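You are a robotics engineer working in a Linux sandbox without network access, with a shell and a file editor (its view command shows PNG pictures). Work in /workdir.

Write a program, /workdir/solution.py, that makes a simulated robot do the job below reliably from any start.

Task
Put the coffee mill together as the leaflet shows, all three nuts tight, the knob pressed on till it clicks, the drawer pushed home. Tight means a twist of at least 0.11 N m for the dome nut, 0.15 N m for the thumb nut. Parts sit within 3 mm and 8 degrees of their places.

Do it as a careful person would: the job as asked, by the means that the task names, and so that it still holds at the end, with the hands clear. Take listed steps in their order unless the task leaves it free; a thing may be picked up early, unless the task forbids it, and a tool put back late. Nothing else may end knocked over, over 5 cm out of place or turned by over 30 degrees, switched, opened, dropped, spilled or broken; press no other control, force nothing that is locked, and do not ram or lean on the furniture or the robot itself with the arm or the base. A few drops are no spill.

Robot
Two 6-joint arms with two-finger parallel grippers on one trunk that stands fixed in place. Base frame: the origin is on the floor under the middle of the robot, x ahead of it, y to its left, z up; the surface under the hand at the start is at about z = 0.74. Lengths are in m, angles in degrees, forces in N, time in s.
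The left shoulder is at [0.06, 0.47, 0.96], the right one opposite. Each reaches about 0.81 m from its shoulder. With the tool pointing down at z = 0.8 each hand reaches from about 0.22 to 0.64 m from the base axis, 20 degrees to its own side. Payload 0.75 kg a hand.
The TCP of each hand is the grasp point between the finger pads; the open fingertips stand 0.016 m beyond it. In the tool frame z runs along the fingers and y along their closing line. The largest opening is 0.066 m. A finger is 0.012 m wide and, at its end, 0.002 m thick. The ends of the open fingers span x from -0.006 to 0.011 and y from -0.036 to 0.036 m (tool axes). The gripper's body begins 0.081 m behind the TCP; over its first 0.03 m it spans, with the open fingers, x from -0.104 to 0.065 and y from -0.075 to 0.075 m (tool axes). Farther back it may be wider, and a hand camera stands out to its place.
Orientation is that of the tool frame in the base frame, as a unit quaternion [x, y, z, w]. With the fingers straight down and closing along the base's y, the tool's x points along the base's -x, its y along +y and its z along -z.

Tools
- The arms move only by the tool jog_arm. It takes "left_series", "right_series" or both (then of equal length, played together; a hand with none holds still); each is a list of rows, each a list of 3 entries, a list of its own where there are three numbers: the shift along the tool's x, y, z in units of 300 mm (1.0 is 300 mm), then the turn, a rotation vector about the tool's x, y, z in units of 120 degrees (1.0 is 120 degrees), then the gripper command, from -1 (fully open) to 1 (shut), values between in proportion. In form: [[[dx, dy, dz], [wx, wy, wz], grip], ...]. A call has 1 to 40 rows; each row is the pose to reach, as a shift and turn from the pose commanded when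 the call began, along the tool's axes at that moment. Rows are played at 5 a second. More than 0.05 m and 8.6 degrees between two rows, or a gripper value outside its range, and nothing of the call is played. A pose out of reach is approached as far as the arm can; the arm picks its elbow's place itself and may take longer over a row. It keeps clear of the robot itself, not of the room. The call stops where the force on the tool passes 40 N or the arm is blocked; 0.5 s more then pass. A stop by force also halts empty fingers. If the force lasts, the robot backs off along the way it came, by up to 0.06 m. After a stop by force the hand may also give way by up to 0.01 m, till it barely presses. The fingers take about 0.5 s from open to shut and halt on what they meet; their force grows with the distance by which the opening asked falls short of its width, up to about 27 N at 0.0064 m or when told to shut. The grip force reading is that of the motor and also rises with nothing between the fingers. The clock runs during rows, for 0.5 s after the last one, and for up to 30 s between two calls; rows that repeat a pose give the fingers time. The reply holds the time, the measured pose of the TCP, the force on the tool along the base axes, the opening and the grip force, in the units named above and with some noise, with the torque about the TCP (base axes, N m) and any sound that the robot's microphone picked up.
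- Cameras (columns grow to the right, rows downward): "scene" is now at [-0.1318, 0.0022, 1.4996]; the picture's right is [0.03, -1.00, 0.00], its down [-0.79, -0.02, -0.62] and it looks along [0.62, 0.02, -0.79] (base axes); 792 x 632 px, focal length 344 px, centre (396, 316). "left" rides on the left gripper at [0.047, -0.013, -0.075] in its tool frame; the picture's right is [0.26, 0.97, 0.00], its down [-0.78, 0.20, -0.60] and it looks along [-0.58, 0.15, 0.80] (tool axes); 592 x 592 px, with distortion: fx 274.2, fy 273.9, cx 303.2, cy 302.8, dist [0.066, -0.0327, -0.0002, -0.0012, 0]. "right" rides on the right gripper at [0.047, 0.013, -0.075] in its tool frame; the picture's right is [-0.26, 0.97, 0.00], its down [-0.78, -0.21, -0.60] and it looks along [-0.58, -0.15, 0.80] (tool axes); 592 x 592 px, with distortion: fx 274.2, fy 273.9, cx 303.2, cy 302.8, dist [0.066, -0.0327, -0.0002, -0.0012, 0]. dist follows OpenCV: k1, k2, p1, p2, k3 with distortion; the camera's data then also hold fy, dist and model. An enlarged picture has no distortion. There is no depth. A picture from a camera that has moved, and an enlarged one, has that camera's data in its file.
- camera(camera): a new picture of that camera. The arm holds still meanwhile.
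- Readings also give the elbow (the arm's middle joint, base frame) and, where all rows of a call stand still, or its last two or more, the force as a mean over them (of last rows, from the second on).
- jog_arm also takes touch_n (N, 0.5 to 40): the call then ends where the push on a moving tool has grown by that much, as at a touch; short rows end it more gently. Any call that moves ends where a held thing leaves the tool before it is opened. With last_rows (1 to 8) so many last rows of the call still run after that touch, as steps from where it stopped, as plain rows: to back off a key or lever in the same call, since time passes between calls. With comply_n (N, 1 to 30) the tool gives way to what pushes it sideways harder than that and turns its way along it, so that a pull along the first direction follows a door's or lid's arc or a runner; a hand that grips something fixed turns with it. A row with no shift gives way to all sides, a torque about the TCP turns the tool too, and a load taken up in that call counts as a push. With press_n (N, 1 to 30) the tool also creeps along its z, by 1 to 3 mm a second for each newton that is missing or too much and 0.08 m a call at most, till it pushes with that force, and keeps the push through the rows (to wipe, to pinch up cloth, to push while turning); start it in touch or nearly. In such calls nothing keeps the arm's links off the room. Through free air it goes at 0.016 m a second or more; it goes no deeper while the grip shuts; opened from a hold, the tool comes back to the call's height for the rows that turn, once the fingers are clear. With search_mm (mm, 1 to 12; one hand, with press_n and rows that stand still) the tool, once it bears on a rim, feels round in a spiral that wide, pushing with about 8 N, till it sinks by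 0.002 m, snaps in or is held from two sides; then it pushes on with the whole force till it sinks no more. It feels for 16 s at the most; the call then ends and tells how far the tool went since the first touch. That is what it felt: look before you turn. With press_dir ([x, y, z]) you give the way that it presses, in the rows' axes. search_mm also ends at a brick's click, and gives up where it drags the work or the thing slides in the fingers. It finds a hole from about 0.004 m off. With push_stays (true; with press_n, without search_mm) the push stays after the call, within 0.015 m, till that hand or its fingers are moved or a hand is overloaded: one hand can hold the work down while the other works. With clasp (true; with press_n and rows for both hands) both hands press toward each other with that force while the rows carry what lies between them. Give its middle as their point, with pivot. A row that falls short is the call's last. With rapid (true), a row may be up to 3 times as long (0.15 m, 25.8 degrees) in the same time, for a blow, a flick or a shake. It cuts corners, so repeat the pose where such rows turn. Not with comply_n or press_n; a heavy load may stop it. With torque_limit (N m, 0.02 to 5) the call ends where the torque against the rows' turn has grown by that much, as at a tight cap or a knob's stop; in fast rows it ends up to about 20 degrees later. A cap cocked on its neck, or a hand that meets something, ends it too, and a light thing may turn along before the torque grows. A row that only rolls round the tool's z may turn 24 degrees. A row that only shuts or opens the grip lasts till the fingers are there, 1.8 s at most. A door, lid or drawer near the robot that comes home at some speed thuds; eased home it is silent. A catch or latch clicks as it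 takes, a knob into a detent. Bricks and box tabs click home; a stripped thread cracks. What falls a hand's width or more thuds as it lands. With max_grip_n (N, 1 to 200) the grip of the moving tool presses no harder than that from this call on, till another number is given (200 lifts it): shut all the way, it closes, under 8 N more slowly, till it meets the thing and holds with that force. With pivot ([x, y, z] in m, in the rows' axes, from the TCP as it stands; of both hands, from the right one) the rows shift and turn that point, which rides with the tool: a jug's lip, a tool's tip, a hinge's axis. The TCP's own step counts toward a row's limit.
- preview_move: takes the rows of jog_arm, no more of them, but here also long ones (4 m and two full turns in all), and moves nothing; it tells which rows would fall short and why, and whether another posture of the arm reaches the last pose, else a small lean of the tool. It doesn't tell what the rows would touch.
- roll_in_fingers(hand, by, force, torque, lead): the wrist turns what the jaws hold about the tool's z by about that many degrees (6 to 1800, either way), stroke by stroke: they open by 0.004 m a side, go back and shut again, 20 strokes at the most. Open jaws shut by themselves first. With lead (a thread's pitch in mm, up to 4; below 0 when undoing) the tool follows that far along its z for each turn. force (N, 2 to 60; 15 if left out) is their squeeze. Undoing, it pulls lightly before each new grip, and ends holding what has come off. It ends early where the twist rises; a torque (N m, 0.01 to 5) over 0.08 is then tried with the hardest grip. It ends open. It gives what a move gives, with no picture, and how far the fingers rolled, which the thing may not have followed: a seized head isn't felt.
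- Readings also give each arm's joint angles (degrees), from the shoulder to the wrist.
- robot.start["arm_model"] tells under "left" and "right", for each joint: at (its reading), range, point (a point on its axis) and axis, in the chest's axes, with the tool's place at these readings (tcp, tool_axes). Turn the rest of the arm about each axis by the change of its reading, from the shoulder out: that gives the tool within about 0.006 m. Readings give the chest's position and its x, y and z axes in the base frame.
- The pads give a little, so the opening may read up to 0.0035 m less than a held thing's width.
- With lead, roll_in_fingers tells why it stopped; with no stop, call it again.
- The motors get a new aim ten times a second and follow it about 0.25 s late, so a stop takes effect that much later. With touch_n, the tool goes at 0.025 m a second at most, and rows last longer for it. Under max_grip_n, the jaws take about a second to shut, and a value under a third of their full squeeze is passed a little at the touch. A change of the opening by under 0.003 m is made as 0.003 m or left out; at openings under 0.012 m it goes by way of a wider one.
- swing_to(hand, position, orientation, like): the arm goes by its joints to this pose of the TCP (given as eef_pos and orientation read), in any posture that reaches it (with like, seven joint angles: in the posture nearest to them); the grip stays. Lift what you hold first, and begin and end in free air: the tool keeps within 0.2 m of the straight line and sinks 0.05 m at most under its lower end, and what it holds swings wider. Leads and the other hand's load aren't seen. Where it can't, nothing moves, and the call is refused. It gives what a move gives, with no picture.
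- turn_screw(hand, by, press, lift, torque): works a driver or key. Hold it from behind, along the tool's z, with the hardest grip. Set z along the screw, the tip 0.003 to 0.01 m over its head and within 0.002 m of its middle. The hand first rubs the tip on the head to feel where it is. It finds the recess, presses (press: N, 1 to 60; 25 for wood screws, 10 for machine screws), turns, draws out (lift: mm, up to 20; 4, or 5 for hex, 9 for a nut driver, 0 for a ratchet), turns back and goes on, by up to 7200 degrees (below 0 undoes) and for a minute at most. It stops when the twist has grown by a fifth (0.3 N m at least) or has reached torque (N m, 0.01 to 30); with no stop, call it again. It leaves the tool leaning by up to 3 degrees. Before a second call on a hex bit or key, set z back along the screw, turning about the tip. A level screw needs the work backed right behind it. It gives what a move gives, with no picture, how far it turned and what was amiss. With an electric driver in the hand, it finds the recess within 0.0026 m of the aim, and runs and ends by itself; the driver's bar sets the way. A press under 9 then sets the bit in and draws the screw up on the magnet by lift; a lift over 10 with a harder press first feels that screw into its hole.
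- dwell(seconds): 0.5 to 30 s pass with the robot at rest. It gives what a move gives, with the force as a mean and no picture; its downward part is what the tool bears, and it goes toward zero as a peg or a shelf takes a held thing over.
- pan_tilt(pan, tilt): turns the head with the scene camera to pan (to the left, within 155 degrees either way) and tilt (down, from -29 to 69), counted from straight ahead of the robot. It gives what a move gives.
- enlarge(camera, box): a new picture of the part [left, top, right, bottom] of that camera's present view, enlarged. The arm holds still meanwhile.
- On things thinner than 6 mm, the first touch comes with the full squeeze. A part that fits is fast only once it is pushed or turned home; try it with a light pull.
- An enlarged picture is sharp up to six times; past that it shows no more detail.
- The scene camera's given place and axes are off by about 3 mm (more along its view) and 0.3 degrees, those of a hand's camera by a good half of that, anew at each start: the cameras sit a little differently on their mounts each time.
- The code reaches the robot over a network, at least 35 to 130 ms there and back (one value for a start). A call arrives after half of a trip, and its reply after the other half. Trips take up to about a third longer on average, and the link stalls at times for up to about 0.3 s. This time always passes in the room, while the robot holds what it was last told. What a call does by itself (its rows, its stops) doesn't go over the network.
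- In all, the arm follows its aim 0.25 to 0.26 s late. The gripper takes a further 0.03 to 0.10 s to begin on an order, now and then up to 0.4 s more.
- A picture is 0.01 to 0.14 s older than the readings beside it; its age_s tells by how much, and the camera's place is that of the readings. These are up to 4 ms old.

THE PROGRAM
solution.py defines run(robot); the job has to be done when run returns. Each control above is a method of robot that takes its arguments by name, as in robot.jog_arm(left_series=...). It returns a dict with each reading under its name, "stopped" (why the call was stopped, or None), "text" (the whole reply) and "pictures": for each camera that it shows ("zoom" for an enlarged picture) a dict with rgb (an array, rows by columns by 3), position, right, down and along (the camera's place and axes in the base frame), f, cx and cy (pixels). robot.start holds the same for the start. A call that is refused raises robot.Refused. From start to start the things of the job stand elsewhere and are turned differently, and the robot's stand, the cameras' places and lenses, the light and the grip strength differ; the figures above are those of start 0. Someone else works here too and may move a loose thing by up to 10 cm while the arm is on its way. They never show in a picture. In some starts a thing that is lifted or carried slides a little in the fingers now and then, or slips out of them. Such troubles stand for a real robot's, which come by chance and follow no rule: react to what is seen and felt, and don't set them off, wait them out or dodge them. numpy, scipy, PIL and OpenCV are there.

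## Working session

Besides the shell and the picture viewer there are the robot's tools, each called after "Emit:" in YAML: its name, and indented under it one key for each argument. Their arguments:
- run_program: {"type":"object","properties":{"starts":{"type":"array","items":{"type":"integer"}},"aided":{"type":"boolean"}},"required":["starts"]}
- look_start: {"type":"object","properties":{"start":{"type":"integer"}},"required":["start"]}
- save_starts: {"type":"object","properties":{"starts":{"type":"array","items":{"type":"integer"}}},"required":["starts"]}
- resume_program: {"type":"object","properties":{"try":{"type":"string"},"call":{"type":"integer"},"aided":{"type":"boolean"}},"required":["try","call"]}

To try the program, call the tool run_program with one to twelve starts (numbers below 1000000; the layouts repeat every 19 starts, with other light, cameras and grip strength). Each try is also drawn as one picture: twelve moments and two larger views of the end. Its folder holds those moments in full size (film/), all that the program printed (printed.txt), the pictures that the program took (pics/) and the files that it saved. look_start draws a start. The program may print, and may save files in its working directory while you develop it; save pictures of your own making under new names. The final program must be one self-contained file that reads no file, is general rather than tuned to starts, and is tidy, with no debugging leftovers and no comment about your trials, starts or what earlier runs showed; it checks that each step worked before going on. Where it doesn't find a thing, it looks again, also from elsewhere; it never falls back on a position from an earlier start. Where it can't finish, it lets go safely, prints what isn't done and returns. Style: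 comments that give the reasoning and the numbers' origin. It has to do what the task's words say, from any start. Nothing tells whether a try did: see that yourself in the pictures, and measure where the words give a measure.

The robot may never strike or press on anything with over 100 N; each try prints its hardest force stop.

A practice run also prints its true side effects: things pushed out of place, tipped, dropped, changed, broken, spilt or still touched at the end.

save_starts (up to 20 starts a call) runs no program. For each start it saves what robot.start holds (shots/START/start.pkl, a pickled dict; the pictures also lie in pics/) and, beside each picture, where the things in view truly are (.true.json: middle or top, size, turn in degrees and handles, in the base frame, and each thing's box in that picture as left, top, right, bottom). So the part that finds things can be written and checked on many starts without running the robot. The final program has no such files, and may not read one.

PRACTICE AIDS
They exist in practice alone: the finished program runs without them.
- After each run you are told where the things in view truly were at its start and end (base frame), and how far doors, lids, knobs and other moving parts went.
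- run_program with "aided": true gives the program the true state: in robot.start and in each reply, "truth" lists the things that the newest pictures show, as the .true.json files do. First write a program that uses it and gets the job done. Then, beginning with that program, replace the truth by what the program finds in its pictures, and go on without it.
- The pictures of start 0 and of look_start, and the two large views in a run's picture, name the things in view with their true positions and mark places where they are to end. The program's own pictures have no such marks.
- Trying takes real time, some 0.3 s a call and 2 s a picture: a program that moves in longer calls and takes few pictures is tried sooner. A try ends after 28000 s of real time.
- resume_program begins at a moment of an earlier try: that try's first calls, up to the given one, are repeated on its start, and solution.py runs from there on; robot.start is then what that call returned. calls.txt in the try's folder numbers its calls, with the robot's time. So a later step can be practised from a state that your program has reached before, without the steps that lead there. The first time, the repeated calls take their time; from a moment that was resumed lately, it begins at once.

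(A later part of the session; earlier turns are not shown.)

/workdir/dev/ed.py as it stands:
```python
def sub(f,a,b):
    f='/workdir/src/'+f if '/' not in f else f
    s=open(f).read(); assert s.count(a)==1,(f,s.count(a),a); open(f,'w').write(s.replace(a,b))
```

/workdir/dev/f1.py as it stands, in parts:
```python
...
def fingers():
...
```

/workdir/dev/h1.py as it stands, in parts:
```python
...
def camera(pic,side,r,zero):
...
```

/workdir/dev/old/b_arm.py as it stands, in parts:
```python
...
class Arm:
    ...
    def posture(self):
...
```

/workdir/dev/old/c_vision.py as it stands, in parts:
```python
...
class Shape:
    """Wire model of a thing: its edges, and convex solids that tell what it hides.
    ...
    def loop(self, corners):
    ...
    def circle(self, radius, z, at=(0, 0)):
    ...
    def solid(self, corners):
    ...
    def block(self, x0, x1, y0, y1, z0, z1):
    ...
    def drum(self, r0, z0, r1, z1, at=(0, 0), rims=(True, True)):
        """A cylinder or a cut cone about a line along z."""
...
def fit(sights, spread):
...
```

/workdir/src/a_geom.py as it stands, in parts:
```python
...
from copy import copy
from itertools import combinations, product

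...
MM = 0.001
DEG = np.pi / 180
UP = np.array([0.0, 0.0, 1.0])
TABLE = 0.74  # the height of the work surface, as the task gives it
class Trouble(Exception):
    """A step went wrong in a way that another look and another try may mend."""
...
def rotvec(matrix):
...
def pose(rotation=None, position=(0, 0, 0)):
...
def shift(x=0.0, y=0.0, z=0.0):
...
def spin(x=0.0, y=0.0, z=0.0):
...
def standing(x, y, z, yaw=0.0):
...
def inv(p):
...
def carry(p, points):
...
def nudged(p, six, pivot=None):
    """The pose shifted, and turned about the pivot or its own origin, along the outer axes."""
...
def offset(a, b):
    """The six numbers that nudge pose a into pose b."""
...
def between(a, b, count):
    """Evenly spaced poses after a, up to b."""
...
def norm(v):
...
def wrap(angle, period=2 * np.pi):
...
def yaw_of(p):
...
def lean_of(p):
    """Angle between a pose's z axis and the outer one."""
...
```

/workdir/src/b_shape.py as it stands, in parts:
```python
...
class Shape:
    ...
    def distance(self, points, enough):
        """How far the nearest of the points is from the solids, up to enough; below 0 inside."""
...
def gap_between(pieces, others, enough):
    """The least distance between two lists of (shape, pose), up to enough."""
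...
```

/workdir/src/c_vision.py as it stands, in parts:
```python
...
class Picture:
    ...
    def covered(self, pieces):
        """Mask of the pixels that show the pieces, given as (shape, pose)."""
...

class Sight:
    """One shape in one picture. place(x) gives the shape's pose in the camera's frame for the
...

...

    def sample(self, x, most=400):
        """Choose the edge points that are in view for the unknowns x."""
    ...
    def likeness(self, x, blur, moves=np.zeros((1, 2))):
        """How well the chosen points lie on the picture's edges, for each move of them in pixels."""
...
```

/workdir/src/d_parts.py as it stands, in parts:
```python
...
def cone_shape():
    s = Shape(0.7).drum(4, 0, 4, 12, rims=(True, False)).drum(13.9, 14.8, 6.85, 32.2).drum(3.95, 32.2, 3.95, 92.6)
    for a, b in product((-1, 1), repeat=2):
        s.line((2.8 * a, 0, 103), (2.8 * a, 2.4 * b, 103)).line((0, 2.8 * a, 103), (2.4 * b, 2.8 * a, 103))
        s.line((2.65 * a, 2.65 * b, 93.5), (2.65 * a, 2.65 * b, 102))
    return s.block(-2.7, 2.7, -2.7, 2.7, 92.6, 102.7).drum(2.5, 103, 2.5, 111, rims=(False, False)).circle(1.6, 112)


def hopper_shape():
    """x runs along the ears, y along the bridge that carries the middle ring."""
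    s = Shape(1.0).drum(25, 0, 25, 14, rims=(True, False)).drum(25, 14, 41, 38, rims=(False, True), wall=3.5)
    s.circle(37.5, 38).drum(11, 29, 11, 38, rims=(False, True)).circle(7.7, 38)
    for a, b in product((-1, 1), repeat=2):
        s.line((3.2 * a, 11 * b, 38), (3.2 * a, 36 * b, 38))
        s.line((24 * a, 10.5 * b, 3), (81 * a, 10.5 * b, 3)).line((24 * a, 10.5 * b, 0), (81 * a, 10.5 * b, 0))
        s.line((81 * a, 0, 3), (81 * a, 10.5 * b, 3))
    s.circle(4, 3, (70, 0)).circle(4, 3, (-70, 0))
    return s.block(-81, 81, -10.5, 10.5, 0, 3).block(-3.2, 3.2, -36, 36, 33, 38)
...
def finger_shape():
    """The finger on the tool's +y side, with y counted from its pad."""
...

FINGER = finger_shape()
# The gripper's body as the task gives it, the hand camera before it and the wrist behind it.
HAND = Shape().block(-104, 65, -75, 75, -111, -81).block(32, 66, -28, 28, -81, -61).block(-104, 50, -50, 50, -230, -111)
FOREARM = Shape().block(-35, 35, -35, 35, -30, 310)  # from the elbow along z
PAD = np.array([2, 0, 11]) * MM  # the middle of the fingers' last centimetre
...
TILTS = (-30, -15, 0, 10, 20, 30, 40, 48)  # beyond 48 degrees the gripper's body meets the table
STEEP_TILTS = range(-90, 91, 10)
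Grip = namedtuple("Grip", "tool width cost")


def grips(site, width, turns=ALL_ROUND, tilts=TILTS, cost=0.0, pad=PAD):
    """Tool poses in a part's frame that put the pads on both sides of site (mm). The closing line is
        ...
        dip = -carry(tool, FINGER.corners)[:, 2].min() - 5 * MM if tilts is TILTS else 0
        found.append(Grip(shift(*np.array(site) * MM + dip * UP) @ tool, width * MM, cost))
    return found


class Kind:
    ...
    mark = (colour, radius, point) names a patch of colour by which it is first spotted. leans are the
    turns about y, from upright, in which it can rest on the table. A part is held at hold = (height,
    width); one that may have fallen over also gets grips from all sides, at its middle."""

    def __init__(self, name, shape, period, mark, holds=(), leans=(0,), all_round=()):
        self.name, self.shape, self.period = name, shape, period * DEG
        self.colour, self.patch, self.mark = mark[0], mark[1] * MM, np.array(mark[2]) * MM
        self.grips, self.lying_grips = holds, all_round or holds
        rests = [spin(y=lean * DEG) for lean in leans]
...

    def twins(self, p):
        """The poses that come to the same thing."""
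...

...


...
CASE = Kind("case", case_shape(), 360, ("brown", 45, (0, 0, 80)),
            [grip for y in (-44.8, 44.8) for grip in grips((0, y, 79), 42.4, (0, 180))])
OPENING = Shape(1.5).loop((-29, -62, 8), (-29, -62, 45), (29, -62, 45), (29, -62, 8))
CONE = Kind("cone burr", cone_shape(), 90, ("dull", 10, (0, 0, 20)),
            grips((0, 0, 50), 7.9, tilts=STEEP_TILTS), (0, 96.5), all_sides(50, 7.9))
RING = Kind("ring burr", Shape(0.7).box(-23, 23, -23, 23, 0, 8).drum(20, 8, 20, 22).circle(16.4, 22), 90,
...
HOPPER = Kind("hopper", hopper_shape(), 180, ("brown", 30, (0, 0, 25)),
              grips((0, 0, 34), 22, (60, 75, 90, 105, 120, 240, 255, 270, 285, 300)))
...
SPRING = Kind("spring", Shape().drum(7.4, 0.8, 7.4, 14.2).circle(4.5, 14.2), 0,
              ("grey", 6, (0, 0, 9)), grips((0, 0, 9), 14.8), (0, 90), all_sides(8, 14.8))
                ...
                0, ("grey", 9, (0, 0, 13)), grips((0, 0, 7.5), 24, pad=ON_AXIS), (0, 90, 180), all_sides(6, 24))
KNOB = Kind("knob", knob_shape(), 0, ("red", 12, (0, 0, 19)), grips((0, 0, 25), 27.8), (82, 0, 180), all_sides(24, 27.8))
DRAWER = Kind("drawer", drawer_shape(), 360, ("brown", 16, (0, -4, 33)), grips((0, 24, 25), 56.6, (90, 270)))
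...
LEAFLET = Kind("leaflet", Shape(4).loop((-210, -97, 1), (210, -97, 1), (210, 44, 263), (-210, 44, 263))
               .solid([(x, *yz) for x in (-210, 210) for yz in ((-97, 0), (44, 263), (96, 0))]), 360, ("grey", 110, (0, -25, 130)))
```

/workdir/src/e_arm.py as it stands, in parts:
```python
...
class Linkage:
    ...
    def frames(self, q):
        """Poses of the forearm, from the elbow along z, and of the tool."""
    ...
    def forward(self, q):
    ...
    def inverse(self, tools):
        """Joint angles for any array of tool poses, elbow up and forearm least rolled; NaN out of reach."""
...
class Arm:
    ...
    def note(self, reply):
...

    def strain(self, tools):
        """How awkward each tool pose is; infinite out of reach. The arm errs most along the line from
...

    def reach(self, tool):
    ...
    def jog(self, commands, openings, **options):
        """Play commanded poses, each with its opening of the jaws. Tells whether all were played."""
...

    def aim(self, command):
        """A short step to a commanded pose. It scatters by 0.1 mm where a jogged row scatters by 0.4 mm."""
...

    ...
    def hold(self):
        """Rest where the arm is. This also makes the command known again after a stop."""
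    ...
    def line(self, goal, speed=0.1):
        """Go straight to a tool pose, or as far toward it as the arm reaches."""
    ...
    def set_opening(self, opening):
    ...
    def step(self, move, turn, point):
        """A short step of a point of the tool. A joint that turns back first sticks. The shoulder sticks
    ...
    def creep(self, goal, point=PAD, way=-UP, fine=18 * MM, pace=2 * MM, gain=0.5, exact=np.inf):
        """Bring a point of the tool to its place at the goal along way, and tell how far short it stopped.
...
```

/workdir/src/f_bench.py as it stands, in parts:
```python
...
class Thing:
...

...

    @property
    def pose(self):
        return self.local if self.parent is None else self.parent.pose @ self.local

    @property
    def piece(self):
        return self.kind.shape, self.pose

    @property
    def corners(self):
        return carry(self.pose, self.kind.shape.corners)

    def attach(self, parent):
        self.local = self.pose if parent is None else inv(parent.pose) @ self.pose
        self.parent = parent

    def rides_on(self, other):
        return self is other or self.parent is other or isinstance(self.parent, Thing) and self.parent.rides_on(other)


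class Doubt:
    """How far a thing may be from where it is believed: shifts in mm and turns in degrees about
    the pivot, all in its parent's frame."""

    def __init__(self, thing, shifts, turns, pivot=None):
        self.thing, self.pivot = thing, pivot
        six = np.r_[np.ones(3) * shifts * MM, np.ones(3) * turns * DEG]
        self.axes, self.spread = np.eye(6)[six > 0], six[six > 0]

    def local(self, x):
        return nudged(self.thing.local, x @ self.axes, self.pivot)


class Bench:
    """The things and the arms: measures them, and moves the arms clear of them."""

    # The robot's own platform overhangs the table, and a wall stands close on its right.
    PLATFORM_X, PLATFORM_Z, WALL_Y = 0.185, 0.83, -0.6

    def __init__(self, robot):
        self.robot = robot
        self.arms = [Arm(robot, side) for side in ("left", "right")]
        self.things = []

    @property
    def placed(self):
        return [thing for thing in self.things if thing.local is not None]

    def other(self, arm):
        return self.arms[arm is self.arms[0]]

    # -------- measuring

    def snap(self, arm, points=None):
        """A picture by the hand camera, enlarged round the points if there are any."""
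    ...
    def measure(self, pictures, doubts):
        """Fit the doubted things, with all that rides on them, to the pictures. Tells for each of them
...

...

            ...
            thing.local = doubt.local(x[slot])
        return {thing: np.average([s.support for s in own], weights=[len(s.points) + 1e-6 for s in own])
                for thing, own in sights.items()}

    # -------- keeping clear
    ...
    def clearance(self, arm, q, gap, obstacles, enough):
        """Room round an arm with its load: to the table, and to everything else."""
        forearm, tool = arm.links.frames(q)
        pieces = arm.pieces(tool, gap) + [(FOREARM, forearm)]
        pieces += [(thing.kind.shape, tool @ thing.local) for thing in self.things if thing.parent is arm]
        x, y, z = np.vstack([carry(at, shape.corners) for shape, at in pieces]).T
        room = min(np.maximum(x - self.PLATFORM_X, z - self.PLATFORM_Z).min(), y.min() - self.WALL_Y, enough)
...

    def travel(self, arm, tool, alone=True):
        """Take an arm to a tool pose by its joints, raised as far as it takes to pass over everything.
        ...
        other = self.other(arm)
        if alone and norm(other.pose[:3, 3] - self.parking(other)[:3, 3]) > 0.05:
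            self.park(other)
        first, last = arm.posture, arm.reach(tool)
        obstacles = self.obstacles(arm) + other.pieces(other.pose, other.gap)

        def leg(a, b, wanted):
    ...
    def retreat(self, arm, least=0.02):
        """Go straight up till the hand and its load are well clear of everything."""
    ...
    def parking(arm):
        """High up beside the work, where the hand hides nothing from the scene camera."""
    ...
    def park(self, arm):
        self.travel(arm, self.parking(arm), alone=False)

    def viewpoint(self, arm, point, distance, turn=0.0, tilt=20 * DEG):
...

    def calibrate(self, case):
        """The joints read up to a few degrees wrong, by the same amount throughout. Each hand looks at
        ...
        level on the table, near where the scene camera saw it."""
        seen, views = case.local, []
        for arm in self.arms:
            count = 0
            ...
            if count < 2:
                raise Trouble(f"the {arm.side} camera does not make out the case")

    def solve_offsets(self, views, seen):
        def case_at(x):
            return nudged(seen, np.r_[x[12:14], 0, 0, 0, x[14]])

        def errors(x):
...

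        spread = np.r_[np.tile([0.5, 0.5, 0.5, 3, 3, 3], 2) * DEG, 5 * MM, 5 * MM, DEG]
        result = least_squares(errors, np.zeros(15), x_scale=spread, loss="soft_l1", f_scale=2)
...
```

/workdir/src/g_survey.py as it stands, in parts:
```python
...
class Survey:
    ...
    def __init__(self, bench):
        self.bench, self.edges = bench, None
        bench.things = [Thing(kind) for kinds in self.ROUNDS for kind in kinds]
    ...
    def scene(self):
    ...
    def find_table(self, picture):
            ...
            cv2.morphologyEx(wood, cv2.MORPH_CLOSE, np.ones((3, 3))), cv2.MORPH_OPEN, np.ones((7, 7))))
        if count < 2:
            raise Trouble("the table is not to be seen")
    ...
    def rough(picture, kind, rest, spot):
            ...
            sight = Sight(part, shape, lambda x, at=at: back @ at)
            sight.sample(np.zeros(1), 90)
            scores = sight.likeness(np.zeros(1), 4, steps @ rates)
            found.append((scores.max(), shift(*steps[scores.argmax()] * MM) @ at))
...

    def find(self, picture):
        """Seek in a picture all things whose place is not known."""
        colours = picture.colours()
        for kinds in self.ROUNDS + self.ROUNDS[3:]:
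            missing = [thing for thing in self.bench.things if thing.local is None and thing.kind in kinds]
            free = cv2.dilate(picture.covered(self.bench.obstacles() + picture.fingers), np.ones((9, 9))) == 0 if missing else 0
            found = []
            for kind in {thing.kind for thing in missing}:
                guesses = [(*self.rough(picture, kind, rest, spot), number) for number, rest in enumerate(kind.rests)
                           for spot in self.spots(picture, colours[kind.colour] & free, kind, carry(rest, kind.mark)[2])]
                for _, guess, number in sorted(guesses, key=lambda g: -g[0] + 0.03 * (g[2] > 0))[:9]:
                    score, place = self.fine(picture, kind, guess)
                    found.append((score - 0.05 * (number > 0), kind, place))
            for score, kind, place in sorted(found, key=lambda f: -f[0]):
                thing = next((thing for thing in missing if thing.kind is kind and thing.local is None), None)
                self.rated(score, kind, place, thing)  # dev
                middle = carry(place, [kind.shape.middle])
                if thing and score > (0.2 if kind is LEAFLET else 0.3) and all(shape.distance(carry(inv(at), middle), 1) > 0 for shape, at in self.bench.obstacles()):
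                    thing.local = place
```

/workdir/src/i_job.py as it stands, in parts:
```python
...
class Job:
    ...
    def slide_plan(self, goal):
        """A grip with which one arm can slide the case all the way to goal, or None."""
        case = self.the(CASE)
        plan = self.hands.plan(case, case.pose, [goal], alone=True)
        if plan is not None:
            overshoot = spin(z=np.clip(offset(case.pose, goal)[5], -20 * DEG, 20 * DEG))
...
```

```bash
cd /workdir; cp -r src dev/old/src_ctx3; python - <<'E'
exec(open('/workdir/dev/ed.py').read())
# ---- parts
sub('d_parts.py','''    for a, b in product((-1, 1), repeat=2):
        s.line((2.8 * a, 0, 103), (2.8 * a, 2.4 * b, 103)).line((0, 2.8 * a, 103), (2.4 * b, 2.8 * a, 103))
        s.line((2.65 * a, 2.65 * b, 93.5), (2.65 * a, 2.65 * b, 102))
    return s.block(-2.7, 2.7, -2.7, 2.7, 92.6, 102.7).drum(2.5, 103, 2.5, 111, rims=(False, False)).circle(1.6, 112)
''','''    return s.block(-2.7, 2.7, -2.7, 2.7, 92.6, 102.7).drum(2.5, 103, 2.5, 111, rims=(False, False)).circle(1.6, 112)


def square_shape():
    """The square on the cone burr's shaft. Only the crank cares how it is turned."""
    s = Shape(0.3)
    for a, b in product((-1, 1), repeat=2):
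        s.line((2.8 * a, 0, 103), (2.8 * a, 2.4 * b, 103)).line((0, 2.8 * a, 103), (2.4 * b, 2.8 * a, 103))
        s.line((2.65 * a, 2.65 * b, 93.5), (2.65 * a, 2.65 * b, 102))
        s.line((2.8 * a, 0, 92.6), (2.8 * a, 2.4 * b, 92.6)).line((0, 2.8 * a, 92.6), (2.4 * b, 2.8 * a, 92.6))
    return s.block(-2.7, 2.7, -2.7, 2.7, 92.6, 102.7).solid([(x, y, z) for x, y in product((-1.8, 1.8), repeat=2) for z in (103, 112)])
''')
sub('d_parts.py','''FINGER = finger_shape()
''','''SQUARE = square_shape()
OPENING = Shape(1.5).line((-29, -62, 9), (-29, -62, 45)).line((-29, -62, 45), (29, -62, 45)).line((29, -62, 45), (29, -62, 9))
FINGER = finger_shape()
''')
sub('d_parts.py','''OPENING = Shape(1.5).loop((-29, -62, 8), (-29, -62, 45), (29, -62, 45), (29, -62, 8))
''','')
sub('d_parts.py','cone_shape(), 90,','cone_shape(), 0,')
sub('d_parts.py','''            grips((0, 0, 50), 7.9, tilts=STEEP_TILTS), (0, 96.5)''','''            grips((0, 0, 50), 7.9, tilts=range(-60, 91, 10)), (0, 96.5)''')
sub('d_parts.py','STEEP_TILTS = range(-90, 91, 10)\n','')
sub('d_parts.py','"tool width cost"','"tool width"')
sub('d_parts.py','tilts=TILTS, cost=0.0, pad=PAD','tilts=TILTS, pad=PAD')
sub('d_parts.py','width * MM, cost))','width * MM))')
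sub('d_parts.py','''    turns about y, from upright, in which it can rest on the table. A part is held at hold = (height,
    width); one that may have fallen over also gets grips from all sides, at its middle."""

    def __init__(self, name, shape, period, mark, holds=(), leans=(0,), all_round=()):''','''    turns about y, from upright, in which it can rest on the table. holds are its grips when it stands
    upright, lying_holds those when it does not."""

    def __init__(self, name, shape, period, mark, holds=(), leans=(0,), lying_holds=()):''')
sub('d_parts.py','holds, all_round or holds','holds, lying_holds')
sub('d_parts.py','(82, 0, 180)','(0, 82, 180)')
sub('g_survey.py','''guesses = [(*self.rough(picture, kind, rest, spot), number) for number, rest in enumerate(kind.rests)''','''guesses = [self.rough(picture, kind, rest, spot) for rest in kind.rests''')
sub('g_survey.py','''                for _, guess, number in sorted(guesses, key=lambda g: -g[0] + 0.03 * (g[2] > 0))[:9]:
                    score, place = self.fine(picture, kind, guess)
                    found.append((score - 0.05 * (number > 0), kind, place))
''','''                for _, guess in sorted(guesses, key=lambda guess: -guess[0])[:9]:
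                    score, place = self.fine(picture, kind, guess)
                    # Parts mostly stand upright, and a place that a close look has refuted is less likely.
                    score -= 0.04 * (lean_of(place) > 30 * DEG and kind is not KNOB) + 0.1 * sum(
                        sort is kind and norm(offset(at, place)[:3]) < 0.015 for sort, at in self.refuted)
                    found.append((score, kind, place))
''')
sub('g_survey.py','self.bench, self.edges = bench, None','self.bench, self.edges, self.refuted = bench, None, []')
sub('g_survey.py','''                middle = carry(place, [kind.shape.middle])
                if thing and score > (0.2 if kind is LEAFLET else 0.3) and all(shape.distance(carry(inv(at), middle), 1) > 0 for shape, at in self.bench.obstacles()):
                    thing.local = place
''','''                middle = carry(place, [kind.shape.middle])
                taken = any(shape.distance(carry(inv(at), middle), 1) < 5 * MM for shape, at in self.bench.obstacles())
                # True fits score 0.4 to 0.8, the leaflet with its print 0.33 or more; false ones stay under 0.3.
                if thing and not taken and score > (0.2 if kind is LEAFLET else 0.32):
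                    thing.local = place
''')
s=open('src/g_survey.py').read()+'''
    @property
    def missing(self):
        return [thing for thing in self.bench.things if thing.local is None]

    def overview(self):
        """Forget where the loose things were, and find them anew with the scene camera."""
        bench, case = self.bench, self.bench.the(CASE)
        for arm in bench.arms:
            bench.park(arm)
        bench.tell(bench.robot.pan_tilt(pan=0, tilt=48))
        picture = self.scene()
        if self.edges is None:
            self.find_table(picture)
        loose = {thing: thing.local for thing in bench.placed if thing.parent is None and thing.kind.grips}
        riders = [thing for thing in bench.things if thing is not case and thing.rides_on(case)]
        bench.things = [thing for thing in bench.things if thing not in riders]
        for thing in loose:
            thing.local = None
        self.find(picture, self.ROUNDS[:2])
        bench.things += riders
        if case in loose:
            # The mill may hide much of the case, and it looks the same from both ends.
            flips = [loose[case]] if case.local is None else [case.local, case.local @ spin(z=np.pi)]
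            case.local = min(flips, key=lambda flip: abs(offset(flip, loose[case])[5]))
        if case.local is None:
            raise Trouble("the case is not to be seen")
        bench.see_opening(picture)
        self.find(picture)
        for thing in loose.keys() & set(self.missing):
            # What is merely hidden now still is where it was.
            if bench.hidden(picture, thing.kind.shape, loose[thing]):
                thing.local = loose[thing]
        for thing in bench.placed:
            if thing.parent is None and (thing not in loose or thing.local is not loose[thing]) and thing.kind.grips:
                thing.local = bench.scene_error @ thing.local

    def look_behind(self, points):
        """Seek what is still missing with the hand cameras, round each of the points."""
        bench = self.bench
        for point in points:
            for arm in sorted(bench.arms, key=lambda arm: norm(arm.links.shoulder - point)):
                tool = bench.viewpoint(arm, point, 0.2, tilt=5 * DEG) if any(t.kind.grips for t in self.missing) else None
                if tool is not None:
                    bench.travel(arm, tool)
                    self.find(bench.snap(arm))

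    def blind_spots(self):
        """Where the scene camera cannot look: behind the taller things, and at the foot of the platform."""
        eye = np.array(self.bench.robot.start["pictures"]["scene"]["position"])
        tops = [carry(thing.pose, thing.kind.shape.middle * [1, 1, 0]) + UP * height for thing in self.bench.placed
                for kind, height in ((CASE, 0.11), (HOPPER, 0.05), (DRAWER, 0.05)) if thing.kind is kind and thing.parent is None]
        return [eye + (top - eye) * (eye[2] - TABLE) / (eye[2] - top[2]) for top in tops] + [
            np.array([0.24, y, TABLE]) for y in (0.35, 0.1, -0.1, -0.35)]
'''
s=s.replace('def find(self, picture):','def find(self, picture, rounds=ROUNDS + ROUNDS[3:]):').replace('for kinds in self.ROUNDS + self.ROUNDS[3:]:','for kinds in rounds:')
s=s.replace('''            free = cv2.dilate(picture.covered(self.bench.obstacles() + picture.fingers), np.ones((9, 9))) == 0 if missing else 0
''','''            if not missing:
                continue
            free = cv2.dilate(picture.covered(self.bench.obstacles() + picture.fingers), np.ones((9, 9))) == 0
''')
open('src/g_survey.py','w').write(s)
# ---- bench
sub('f_bench.py','''        self.things = []

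''','''        self.things = []
        self.scene_error = np.eye(4)  # takes the scene camera's places to the hands'
        self.facing = 0.0  # the evidence that the drawer's opening is on the side where it is believed to be

    def the(self, kind):
        return next(thing for thing in self.things if thing.kind is kind)

    def tell(self, reply):
        for arm in self.arms:
            arm.note(reply)

''')
sub('f_bench.py','''        return {thing: np.average([s.support for s in own], weights=[len(s.points) + 1e-6 for s in own])
                for thing, own in sights.items()}
''','''        found = {thing: np.average([s.support for s in own], weights=[len(s.points) + 1e-6 for s in own])
                 for thing, own in sights.items()}
        if found.get(self.the(CASE), 0) > 0.6:
            self.see_opening(pictures[0])
        return found

    def sight(self, picture, shape, at, but=(), solid=True):
        """The edges that a shape at a pose would show past the hands and all things but some."""
        back = inv(picture.pose)
        screens = [(other, lambda x, there=back @ there: there, -0.5 * MM) for other, there in self.obstacles(*but) + picture.fingers]
        sight = Sight(picture, shape, lambda x: back @ at, screens, solid)
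        sight.sample(NONE)
        return sight

    def hidden(self, picture, shape, at):
        bare = Sight(picture, shape, lambda x: inv(picture.pose) @ at)
        bare.sample(NONE)
        return len(self.sight(picture, shape, at).points) < 0.7 * len(bare.points) + 1

    def see_opening(self, picture):
        """The case's two long walls differ only by the opening. Weigh what the picture shows of them."""
        for sign, turn in ((1, 0), (-1, np.pi)):
            sight = self.sight(picture, OPENING, self.the(CASE).pose @ spin(z=turn), solid=False)
            self.facing += sign * len(sight.points) * (sight.likeness(NONE, 2)[0] - 0.35)
            if len(sight.points): print('  opening', sign, len(sight.points), sight.likeness(NONE, 2)[0].round(2), round(self.facing))  # dev

    def face_case(self):
        """Turn the case's frame about if the opening has shown up on the other side."""
        case = self.the(CASE)
        if self.facing < 0:
            self.facing, case.local = -self.facing, case.local @ spin(z=np.pi)
            for thing in self.things:
                if thing.parent is case:
                    thing.local = spin(z=np.pi) @ thing.local

    def best_turn(self, picture, shape, at, period, but):
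        """By how much a shape at a pose has to be turned about its z to agree best with the picture."""
        turns = np.arange(-period / 2, period / 2, 3 * DEG)
        sights = [self.sight(picture, shape, at @ spin(z=turn), but) for turn in turns]
        moves = np.array(list(product((-3, 0, 3), repeat=2)))
        scores = [len(sight.points) * (sight.likeness(NONE, 2, moves).max() - 0.3) for sight in sights]
        print('  turn', np.round(scores))  # dev
        return turns[np.argmax(scores)]
''')
sub('c_vision.py','''class Sight:''','''NONE = np.zeros(1)  # for a sight without unknowns


class Sight:''')
sub('g_survey.py','''            sight.sample(np.zeros(1), 90)
            scores = sight.likeness(np.zeros(1), 4, steps @ rates)''','''            sight.sample(NONE, 90)
            scores = sight.likeness(NONE, 4, steps @ rates)''')
sub('f_bench.py','''        if alone and norm(other.pose[:3, 3] - self.parking(other)[:3, 3]) > 0.05:
            self.park(other)
        first, last = arm.posture, arm.reach(tool)
        obstacles = self.obstacles(arm) + other.pieces(other.pose, other.gap)
''','''        if alone:
            self.park(other)
        first, last = arm.posture, arm.reach(tool)
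        obstacles = self.obstacles(arm) + other.body(other.posture, other.gap)
''')
sub('f_bench.py','''        self.travel(arm, self.parking(arm), alone=False)''','''        if norm(offset(arm.pose, self.parking(arm)) * [1, 1, 1, 0.1, 0.1, 0.1]) > 0.05:
            self.travel(arm, self.parking(arm), alone=False)''')
sub('f_bench.py','''        forearm, tool = arm.links.frames(q)
        pieces = arm.pieces(tool, gap) + [(FOREARM, forearm)]
        pieces += [(thing.kind.shape, tool @ thing.local) for thing in self.things if thing.parent is arm]
''','''        pieces = arm.body(q, gap)
        pieces += [(thing.kind.shape, arm.links.forward(q) @ thing.local) for thing in self.things if thing.parent is arm]
''')
sub('e_arm.py','''    def strain(self''','''    def body(self, q, gap):
        """The same with the forearm, in a posture."""
        forearm, tool = self.links.frames(q)
        return self.pieces(tool, gap) + [(FOREARM, forearm)]

    def strain(self''')
sub('f_bench.py','''    def calibrate(self, case):''','''    def calibrate(self):''')
sub('f_bench.py','''        seen, views = case.local, []
''','''        case = self.the(CASE)
        seen, views = case.local, []
''')
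sub('f_bench.py','''does not make out the case")
''','''does not make out the case")
        self.scene_error = shift(*offset(seen, case.local)[:2])
        for thing in self.placed:
            if thing is not case:
                thing.local = self.scene_error @ thing.local
''')
sub('f_bench.py','5 * MM, 5 * MM, DEG]','7 * MM, 7 * MM, DEG]')
sub('f_bench.py','''            if count < 2:''','''            if count < 2:''')
sub('e_arm.py','''    def aim(self, command):''','''    def press(self, way, force, **options):
        """Push along way with a force for a moment, then ease off."""
        self.jog([self.command] * 6, [self.opening] * 6, press_n=force, press_dir=(way @ self.command[:3, :3]).tolist(), **options)
        self.hold()

    def aim(self, command):''')
E
cat > src/h_hands.py <<'E'


# ---------------------------------------------------------------- picking and putting

HOVER = 0.045  # a descent this long lets the arm settle on its line, and the camera sees past the part
# Where a thing is to go: to any of the goals, by a descent from height. The hand also has to be free
# with the thing moved as in "also". grips and arms narrow the choice.
Target = namedtuple("Target", "goals height also grips arms", defaults=(HOVER, (), None, None))
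Plan = namedtuple("Plan", "arm grip goal cost")


def upright(p):
    return lean_of(p) < 30 * DEG


class Hands:
    """Chooses how to hold a thing, picks it up and puts it down."""

    def __init__(self, bench, survey):
        self.bench, self.survey = bench, survey

    @staticmethod
    def effort(arm, tools, height):
        """Strain at the tool poses and above them, and a charge for tilting the hand."""
        strain = np.maximum(arm.strain(tools), arm.strain(shift(z=height) @ tools))
        return strain + ((np.pi - lean_of(tools)) / (40 * DEG)) ** 2

    def room(self, arm, tool, width, height, obstacles, least=1.5 * MM):
        """The wider of two openings with which the hand can come down on a tool pose, else None."""
        for spare in (16 * MM, 8 * MM)[width == CASE.grips[0].width:]:
            gap = min(width + spare, arm.OPEN)
            rooms = (self.bench.clearance(arm, arm.links.inverse(shift(z=z) @ tool), gap, obstacles, 0.01)
                     for z in np.r_[0, 0.008, np.arange(0.02, height, 0.02), height])
            if all(table > least - MM and rest > least for table, rest in rooms):
                return gap
        return None

    def plan(self, thing, start, target, limit=np.inf, alone=False):
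        """The easiest way to take a thing from start to a target in one grip, or None. With start None
        the thing is held already. With alone, the other things do not count."""
        kind, goals, arms = thing.kind, np.array(target.goals), target.arms or self.bench.arms
        options = target.grips or (kind.grips if upright(start) else kind.lying_grips)
        if not options:
            return None
        tools, moves = np.array([grip.tool for grip in options]), [np.eye(4), *target.also]
        costs = np.array([np.mean([self.effort(arm, goals[:, None] @ move @ tools, target.height) for move in moves], 0)
                          + (0 if start is None else self.effort(arm, start @ tools, HOVER)) for arm in arms])
        others, known = [] if alone else self.bench.obstacles(thing, *self.bench.arms), {}

        def free(arm, place, grip, height):
            tool = place @ grip.tool
            key = (arm, *tool.round(4).flat)
            if key not in known:
                itself = [] if start is None else [(kind.shape, place)]
                known[key] = self.room(arm, tool, grip.width, height, others + itself,
                                       -3 * MM if start is None else 1.5 * MM) is not None
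            return known[key]

        for index in np.argsort(costs, axis=None)[:np.count_nonzero(costs < limit)]:
            a, n, g = np.unravel_index(index, costs.shape)
            arm, grip = arms[a], options[g]
            if (start is None or free(arm, start, grip, HOVER)) and all(
                    free(arm, goals[n] @ move, grip, target.height) for move in moves):
                return Plan(arm, grip, goals[n], costs[a, n, g])
        return None

    # -------- taking and letting go

    def close_look(self, arm, thing, shifts):
        """Measure a loose thing in this arm's own frame."""
        if thing.kind is CASE:
            doubt, picture = Doubt(thing, shifts * 0.8, (0.6, 0.6, 1.5)), self.bench.snap(arm)
        else:
            margin = np.array(list(product((-1, 1), (-1, 1), (0,)))) * 2 * shifts * MM
            picture = self.bench.snap(arm, (thing.corners[:, None] + margin).reshape(-1, 3))
            turning = thing.kind.period or not upright(thing.pose)
            doubt = Doubt(thing, (shifts, shifts, 1.5), (0.5, 0.5, shifts if turning else 0), thing.corners.mean(0))
        before = thing.local
        if self.bench.measure([picture], [doubt])[thing] < 0.5:
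            thing.local = before
            self.survey.refuted.append((thing.kind, before))
            raise Trouble(f"the {thing.kind.name} is not where it was seen")

    def pick(self, thing, plan):
        """Close the jaws on a thing. It is looked at again on the way down, as it may have been moved."""
        arm, grip = plan.arm, plan.grip
        arm.opening = arm.OPEN
        for _ in range(3):
            aimed = thing.pose @ grip.tool
            self.bench.travel(arm, shift(z=HOVER) @ aimed)
            self.close_look(arm, thing, 5)
            change = offset(aimed, thing.pose @ grip.tool)
            if norm(change[:2]) < 8 * MM and norm(change[3:]) < 10 * DEG:
                break
        arm.reach(thing.pose @ grip.tool)
        opening = self.room(arm, thing.pose @ grip.tool, grip.width, HOVER, self.bench.obstacles(), least=-2 * MM)
        if opening is None:
            raise Trouble(f"there is no room for the fingers round the {thing.kind.name}")
        arm.opening = opening
        arm.creep(shift(z=18 * MM) @ thing.pose @ grip.tool, fine=0, pace=4 * MM)
        self.close_look(arm, thing, 2)
        tool = thing.pose @ grip.tool
        if arm.creep(tool, fine=np.inf, pace=3 * MM) > 3 * MM:
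            raise Trouble(f"the fingers met something above the {thing.kind.name}")
        print('pick', thing.kind.name, arm.side, 'miss', ((inv(tool) @ arm.pose)[:3, 3] / MM).round(1), (rotvec(inv(tool) @ arm.pose) / DEG).round(1))  # dev
        arm.set_opening(0.0)
        print('gap', arm.gap, grip.width)  # dev
        # The pads give, so the opening reads up to 3.5 mm less than the width.
        if not -5 * MM < arm.gap - grip.width < 2.5 * MM:
            raise Trouble(f"the jaws missed the {thing.kind.name}")
        thing.attach(arm)
        if thing.kind is not CASE:
            # The jaws have drawn the part into their middle.
            thing.local = shift(y=-carry(thing.local @ grip.tool, PAD)[1]) @ thing.local

    def lift(self, thing, plan):
        self.pick(thing, plan)
        self.bench.retreat(plan.arm, HOVER)
        self.see_held(thing)

    @staticmethod
    def held_doubt(thing, scale=1.0):
        """A held thing can slide along the pads and swing about the closing line."""
        return Doubt(thing, np.array([2, 0.5, 2]) * scale, np.array([1.5, 4, 4 if thing.kind.period else 1]) * scale, PAD)

    def see_held(self, thing):
        """Measure how a thing sits in the fingers."""
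        arm, before = thing.parent, thing.local
        picture, tries = self.bench.snap(arm, thing.corners), []
        for scale in (1, 3):
            thing.local = before
            tries.append((self.bench.measure([picture], [self.held_doubt(thing, scale)])[thing], thing.local))
            if tries[-1][0] > 0.7:
                break
        support, thing.local = max(tries, key=lambda fit: fit[0])
        if support < 0.4 or arm.gap < 3 * MM:
            thing.local = before
            raise Trouble(f"the {thing.kind.name} has slipped in the fingers")

    def let_go(self, arm, *but):
        """Open as wide as there is room for, because the arm swings by 4 mm as it starts upward."""
        others = self.bench.obstacles(*but)
        arm.set_opening(arm.gap + next((spare for spare in (24 * MM, 16 * MM) if self.bench.clearance(
            arm, arm.posture, arm.gap + spare, others, 0.01)[1] > 3 * MM), 10 * MM))
        self.bench.retreat(arm, HOVER)

    def release(self, thing, parent=None):
        arm = thing.parent
        arm.hold()
        thing.attach(parent)
        self.let_go(arm, thing)

    # -------- moving things about the table

    def free_spots(self, thing, rest, keep_out=()):
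        """For each free place on the table, the poses that a thing can have there in that rest.
        Places near to it, to the mill and to the robot come first."""
        shape = thing.kind.shape
        rest = shift(*-carry(rest, shape.middle)[:2], TABLE) @ rest
        others = self.bench.obstacles(thing) + list(keep_out)
        taken = KDTree(np.vstack([carry(at, other.skin)[:, :2] for other, at in others]))
        ends = thing.pose[:2, 3], self.bench.the(CASE).pose[:2, 3]
        places = product(np.arange(0.26, 0.6, 0.03), np.arange(-0.45, 0.46, 0.03))
        for x, y in sorted(places, key=lambda p: norm(p - ends[0]) + norm(p - ends[1]) + 2 * abs(p[0] - 0.33)):
            spots = [standing(x, y, 0, yaw) @ rest for yaw in np.arange(0, 360, 15) * DEG]
            spots = [spot for spot in spots if self.survey.on_table(carry(spot, shape.corners), 0.025).all()
                     and taken.query(carry(spot, shape.skin)[:, :2])[0].min() > 0.03
                     and gap_between([(shape, spot)], others, 0.02) >= 0.02]
            if spots:
                yield spots

    @staticmethod
    def rest_of(thing):
        return min(thing.kind.rests, key=lambda rest: abs(lean_of(rest) - lean_of(thing.pose)))

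    def set_down(self, thing, goal):
        """Lower a held thing till the table bears it, and let go."""
        arm = thing.parent
        self.bench.travel(arm, shift(z=HOVER) @ goal @ inv(thing.local))
        self.see_held(thing)
        left = arm.creep(shift(z=-3 * MM) @ goal @ inv(thing.local), thing.local[:3, 3], fine=10 * MM, pace=2.5 * MM)
        print('down', left / MM)  # dev
        self.release(thing)
        thing.local = goal

    def set_aside(self, thing, keep_out=()):
        """Take a loose or held thing to a free spot."""
        arm = thing.parent
        for limit in (6, np.inf):
            if arm is None:
                for spots in self.free_spots(thing, self.rest_of(thing), keep_out):
                    plan = self.plan(thing, thing.pose, Target(spots), limit)
                    if plan is not None:
                        self.lift(thing, plan)
                        return self.set_down(thing, plan.goal)
            else:
                for rest in thing.kind.rests:
                    for spots in self.free_spots(thing, rest):
                        plan = self.plan(thing, None, Target(spots, grips=[Grip(inv(thing.local), arm.gap)], arms=[arm]), limit)
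                        if plan is not None:
                            return self.set_down(thing, plan.goal)
        raise Trouble(f"there is no free spot for the {thing.kind.name}")

    def fetch(self, thing, target):
        """Lift a thing with a grip that suits the target. While there is none, it is first set down
        where another grip or the other hand can take it."""
        for count in range(4):
            plan = self.plan(thing, thing.pose, target, 7 + 2 * count)
            if plan is not None:
                print('plan', thing.kind.name, plan.arm.side, round(plan.cost, 2), 'tilt', 180 - lean_of(thing.pose @ plan.grip.tool) / DEG, 180 - lean_of(plan.grip.tool) / DEG)  # dev
                self.lift(thing, plan)
                return plan
            plan = self.relay(thing, target)
            print('relay', thing.kind.name, plan.arm.side, plan.goal[:3, 3] / MM, lean_of(plan.goal) / DEG, plan.cost)  # dev
            self.lift(thing, plan)
            self.set_down(thing, plan.goal)
        raise Trouble(f"no hand can take the {thing.kind.name} to its place")

    def relay(self, thing, target):
        """A plan to a spot from which the target can be reached, or which at least brings it nearer."""
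        kind, rest = thing.kind, self.rest_of(thing)
        if lean_of(rest) > 150 * DEG:
            # A hand can tip a part by a quarter turn at most, so from its head it goes onto its side first.
            starts = kind.twins(thing.pose)
            for spots in islice(self.free_spots(thing, kind.rests[1]), 20):
                plans = [(self.plan(thing, start, Target(spots), 12), start) for start in starts]
                if any(plan for plan, _ in plans):
                    plan, thing.local = min((pair for pair in plans if pair[0]), key=lambda pair: pair[0].cost)
                    return plan
        for limit, ahead in ((3.5, True), (6, True), (7, False), (np.inf, False)):
            for rest in kind.rests[:2 - upright(thing.pose)][::1 if ahead else -1]:
                for spots in islice(self.free_spots(thing, rest), 60):
                    if self.plan(thing, thing.pose, Target(spots), 2 * limit) is None:
                        continue
                    if ahead and (kind.period or not upright(rest)):
                        spots = [spot for spot in spots[::2] if self.plan(thing, spot, target, limit)]
                    elif ahead and self.plan(thing, spots[0], target, limit) is None:
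                        continue
                    plan = self.plan(thing, thing.pose, Target(spots), 2 * limit) if spots else None
                    if plan is not None:
                        return plan
        raise Trouble(f"no hand can take the {kind.name} to its place")
E
sed -i 's/^from itertools import combinations, product/from functools import partial\nfrom itertools import combinations, islice, product/' src/a_geom.py
rm src/i_job.py
cat > src/i_spot.py <<'E'


# ---------------------------------------------------------------- the work spot

LEAD_IN = 0.035  # how far above the first touch a part is measured and lined up
# A thumb nut's fingers pass the hopper only within this turn of closing across the ear, camera outward.
THUMB_STROKE, DOME_STROKE = 33 * DEG, 44 * DEG
DRAWER_HOME = shift(0, -0.062, 0.008)  # in the case's frame
DRAWER_DEPTH, DRAWER_LEFT, DRAWER_RUN_UP = 0.0865, 0.04, 0.022  # its box; what the push does of that; the way before the mouth
DRAWER_GRIPS = grips((0, 24, 25), 56.6, (90,))  # the camera looks at the case
# The open fingertips on the drawer's front, each side of its knob, with the hand leaning away from the case.
DRAWER_PUSHES = np.array([DRAWER_HOME @ grip.tool for grip in grips((0, -7.4, 16), 0, (90,), (30, 36, 42), np.array([0, 0, 0.016]))])


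def nut_tools(x, z, turns):
    """Upright tool poses at a place in the case's frame, with the camera outward and turned from there."""
    return np.array([standing(x, 0, z, turn + np.pi * (x > 0)) @ spin(y=np.pi) for turn in turns])


def level(goal, p):
    """The pose p slid over the table to the place and yaw of goal."""
    return nudged(p, np.r_[goal[:2, 3] - p[:2, 3], 0, 0, 0, wrap(yaw_of(goal) - yaw_of(p))])


class WorkSpot:
    """The arms reach down only onto a small part of the table, so the case is brought there first."""

    def __init__(self, hands):
        self.hands, self.bench, self.survey = hands, hands.bench, hands.survey
        self.case = self.bench.the(CASE)

    def costs(self, spots):
        """How hard the job is with the case at each of the spots. The nuts need the hand upright;
        the other parts should be in reach of both hands."""
        def least(arms, *stages):
            efforts = [np.mean([self.hands.effort(arm, spots[:, None] @ tools, LEAD_IN) for tools in stages], 0) for arm in arms]
            return np.min(efforts, (0, 2))

        def strokes(x, z, turns, stroke):
            return least(arms, *(nut_tools(x, z, turns + way * stroke) for way in (-1, 0, 1)))

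        arms = self.bench.arms
        costs = sum(strokes(x, 0.111, np.array([-8, 0, 8]) * DEG, THUMB_STROKE) for x in (-0.07, 0.07))
        costs += strokes(0, 0.185, np.arange(0, 360, 30) * DEG, DOME_STROKE)
        holds = DRAWER_HOME @ np.array([grip.tool for grip in DRAWER_GRIPS[3:]])
        costs += least(arms, shift(y=-DRAWER_DEPTH - DRAWER_RUN_UP) @ holds, shift(y=-DRAWER_LEFT) @ holds) / 2
        costs += least(arms, shift(y=-0.07) @ DRAWER_PUSHES, DRAWER_PUSHES) / 2
        small = shift(z=0.176) @ np.array([grip.tool for grip in SPRING.grips])
        return costs + sum(np.minimum(least([arm], small), 3) for arm in arms)

    def runway_free(self, spot):
        """Whether the drawer can be lined up before the case without moving what is not the mill's."""
        drawer = spot @ DRAWER_HOME @ shift(y=-DRAWER_DEPTH - DRAWER_RUN_UP)
        fixed = [thing.piece for thing in self.bench.placed if not thing.kind.grips]
        return gap_between([(DRAWER.shape, drawer)], fixed, 0.015) >= 0.015

    def sweep(self, goal):
        """Poses of the case as it is slid, with some more for the 15 degrees that it lags in a turn."""
        lag = spin(z=np.clip(-offset(self.case.pose, goal)[5], -15 * DEG, 15 * DEG))
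        return [(CASE.shape, p @ turn) for p in between(self.case.pose, goal, 6) for turn in (np.eye(4), lag)]

    def in_the_way(self, goal):
        sweep = self.sweep(goal)
        return [thing for thing in self.bench.placed if thing is not self.case and (
            gap_between([thing.piece], sweep[-2:-1], 0.03) < 0.03 or gap_between([thing.piece], sweep, 0.015) < 0.015)]

    def slide_plan(self, goal):
        """A grip with which one arm can slide the case all the way to goal, or None."""
        here = self.case.pose
        plan = self.hands.plan(self.case, here, Target([goal]), alone=True)
        if plan is not None:
            overshoot = spin(z=np.clip(offset(here, goal)[5], -20 * DEG, 20 * DEG))
            tools = np.array([here, *between(here, goal, 8), goal @ overshoot]) @ plan.grip.tool
            postures = plan.arm.links.inverse(tools)
            if np.isfinite(plan.arm.strain(tools)).all() and np.abs(np.diff(postures, axis=0)).max() < 90 * DEG:
                return plan
        return None

    def choose(self, slack):
        """How to slide the case next, and what is in the way; None if it stands within slack of the best."""
        def on_table(spot, margin):
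            return self.survey.on_table(carry(spot, CASE.shape.corners), margin).all()

        here = self.case.pose
        spots = [standing(x, y, TABLE, (end + yaw) * DEG) for x in np.arange(0.3, 0.43, 0.02) for y in np.arange(-0.15, 0.151, 0.03)
                 for end in (0, 180) for yaw in range(-45, 46, 15)]
        spots = np.array([spot for spot in spots if on_table(spot, 0.003) and self.runway_free(spot)])
        costs = self.costs(spots)
        if self.costs(here[None])[0] < costs.min() + slack and self.runway_free(here):
            return None
        costs += [3 * norm(step[:3]) + 0.4 * norm(step[3:]) for step in (offset(here, spot) for spot in spots)]
        # Where no arm can do it in one go, the case goes part of the way first.
        for share in ([1] * 6, [1, 1, 1, 0, 0, 0.5], [1, 1, 1, 0, 0, 0], [0.5] * 6):
            choices = []
            for index in np.argsort(costs)[:40]:
                if costs[index] > min([costs.min() + 2.5] + [cost for cost, *_ in choices]):
                    break
                goal = nudged(here, offset(here, spots[index]) * share)
                plan = self.slide_plan(goal)
                if plan is not None and on_table(goal, -0.015):
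                    blockers = self.in_the_way(goal)
                    if all(thing.kind.grips for thing in blockers):
                        choices.append((costs[index] + 0.7 * len(blockers), plan, blockers))
            if choices:
                return min(choices, key=lambda choice: choice[0])[1:]
        raise Trouble("no arm can move the case within reach")

    def place_case(self):
        """Slide the case to the work spot. It is too heavy to be lifted."""
        case = self.case
        for count in range(6):
            self.bench.face_case()
            choice = self.choose(1.5 + 0.7 * count)
            if choice is None:
                return
            plan, blockers = choice
            print('slide', plan.arm.side, plan.goal[:3, 3] / MM, yaw_of(plan.goal) / DEG, [t.kind.name for t in blockers])  # dev
            for thing in blockers:
                self.hands.set_aside(thing, self.sweep(plan.goal))
            self.hands.pick(case, plan)
            for _ in range(3):
                # The case turns less than the hand, so it is measured and the rest is made up.
                plan.arm.line(level(plan.goal, case.pose) @ inv(case.local), 0.06)
                if self.bench.measure([self.bench.snap(plan.arm)], [Doubt(case, 2, (1, 1, 8), PAD)])[case] < 0.5:
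                    raise Trouble("the case slipped from the jaws")
                if abs(offset(case.pose, plan.goal)[5]) < 4 * DEG:
                    break
            self.hands.release(case)
            case.local = standing(*case.local[:2, 3], TABLE, yaw_of(case.local))
            self.hands.close_look(plan.arm, case, 5)
        raise Trouble("the case does not get within reach")
E
```

```text
(no output)
```

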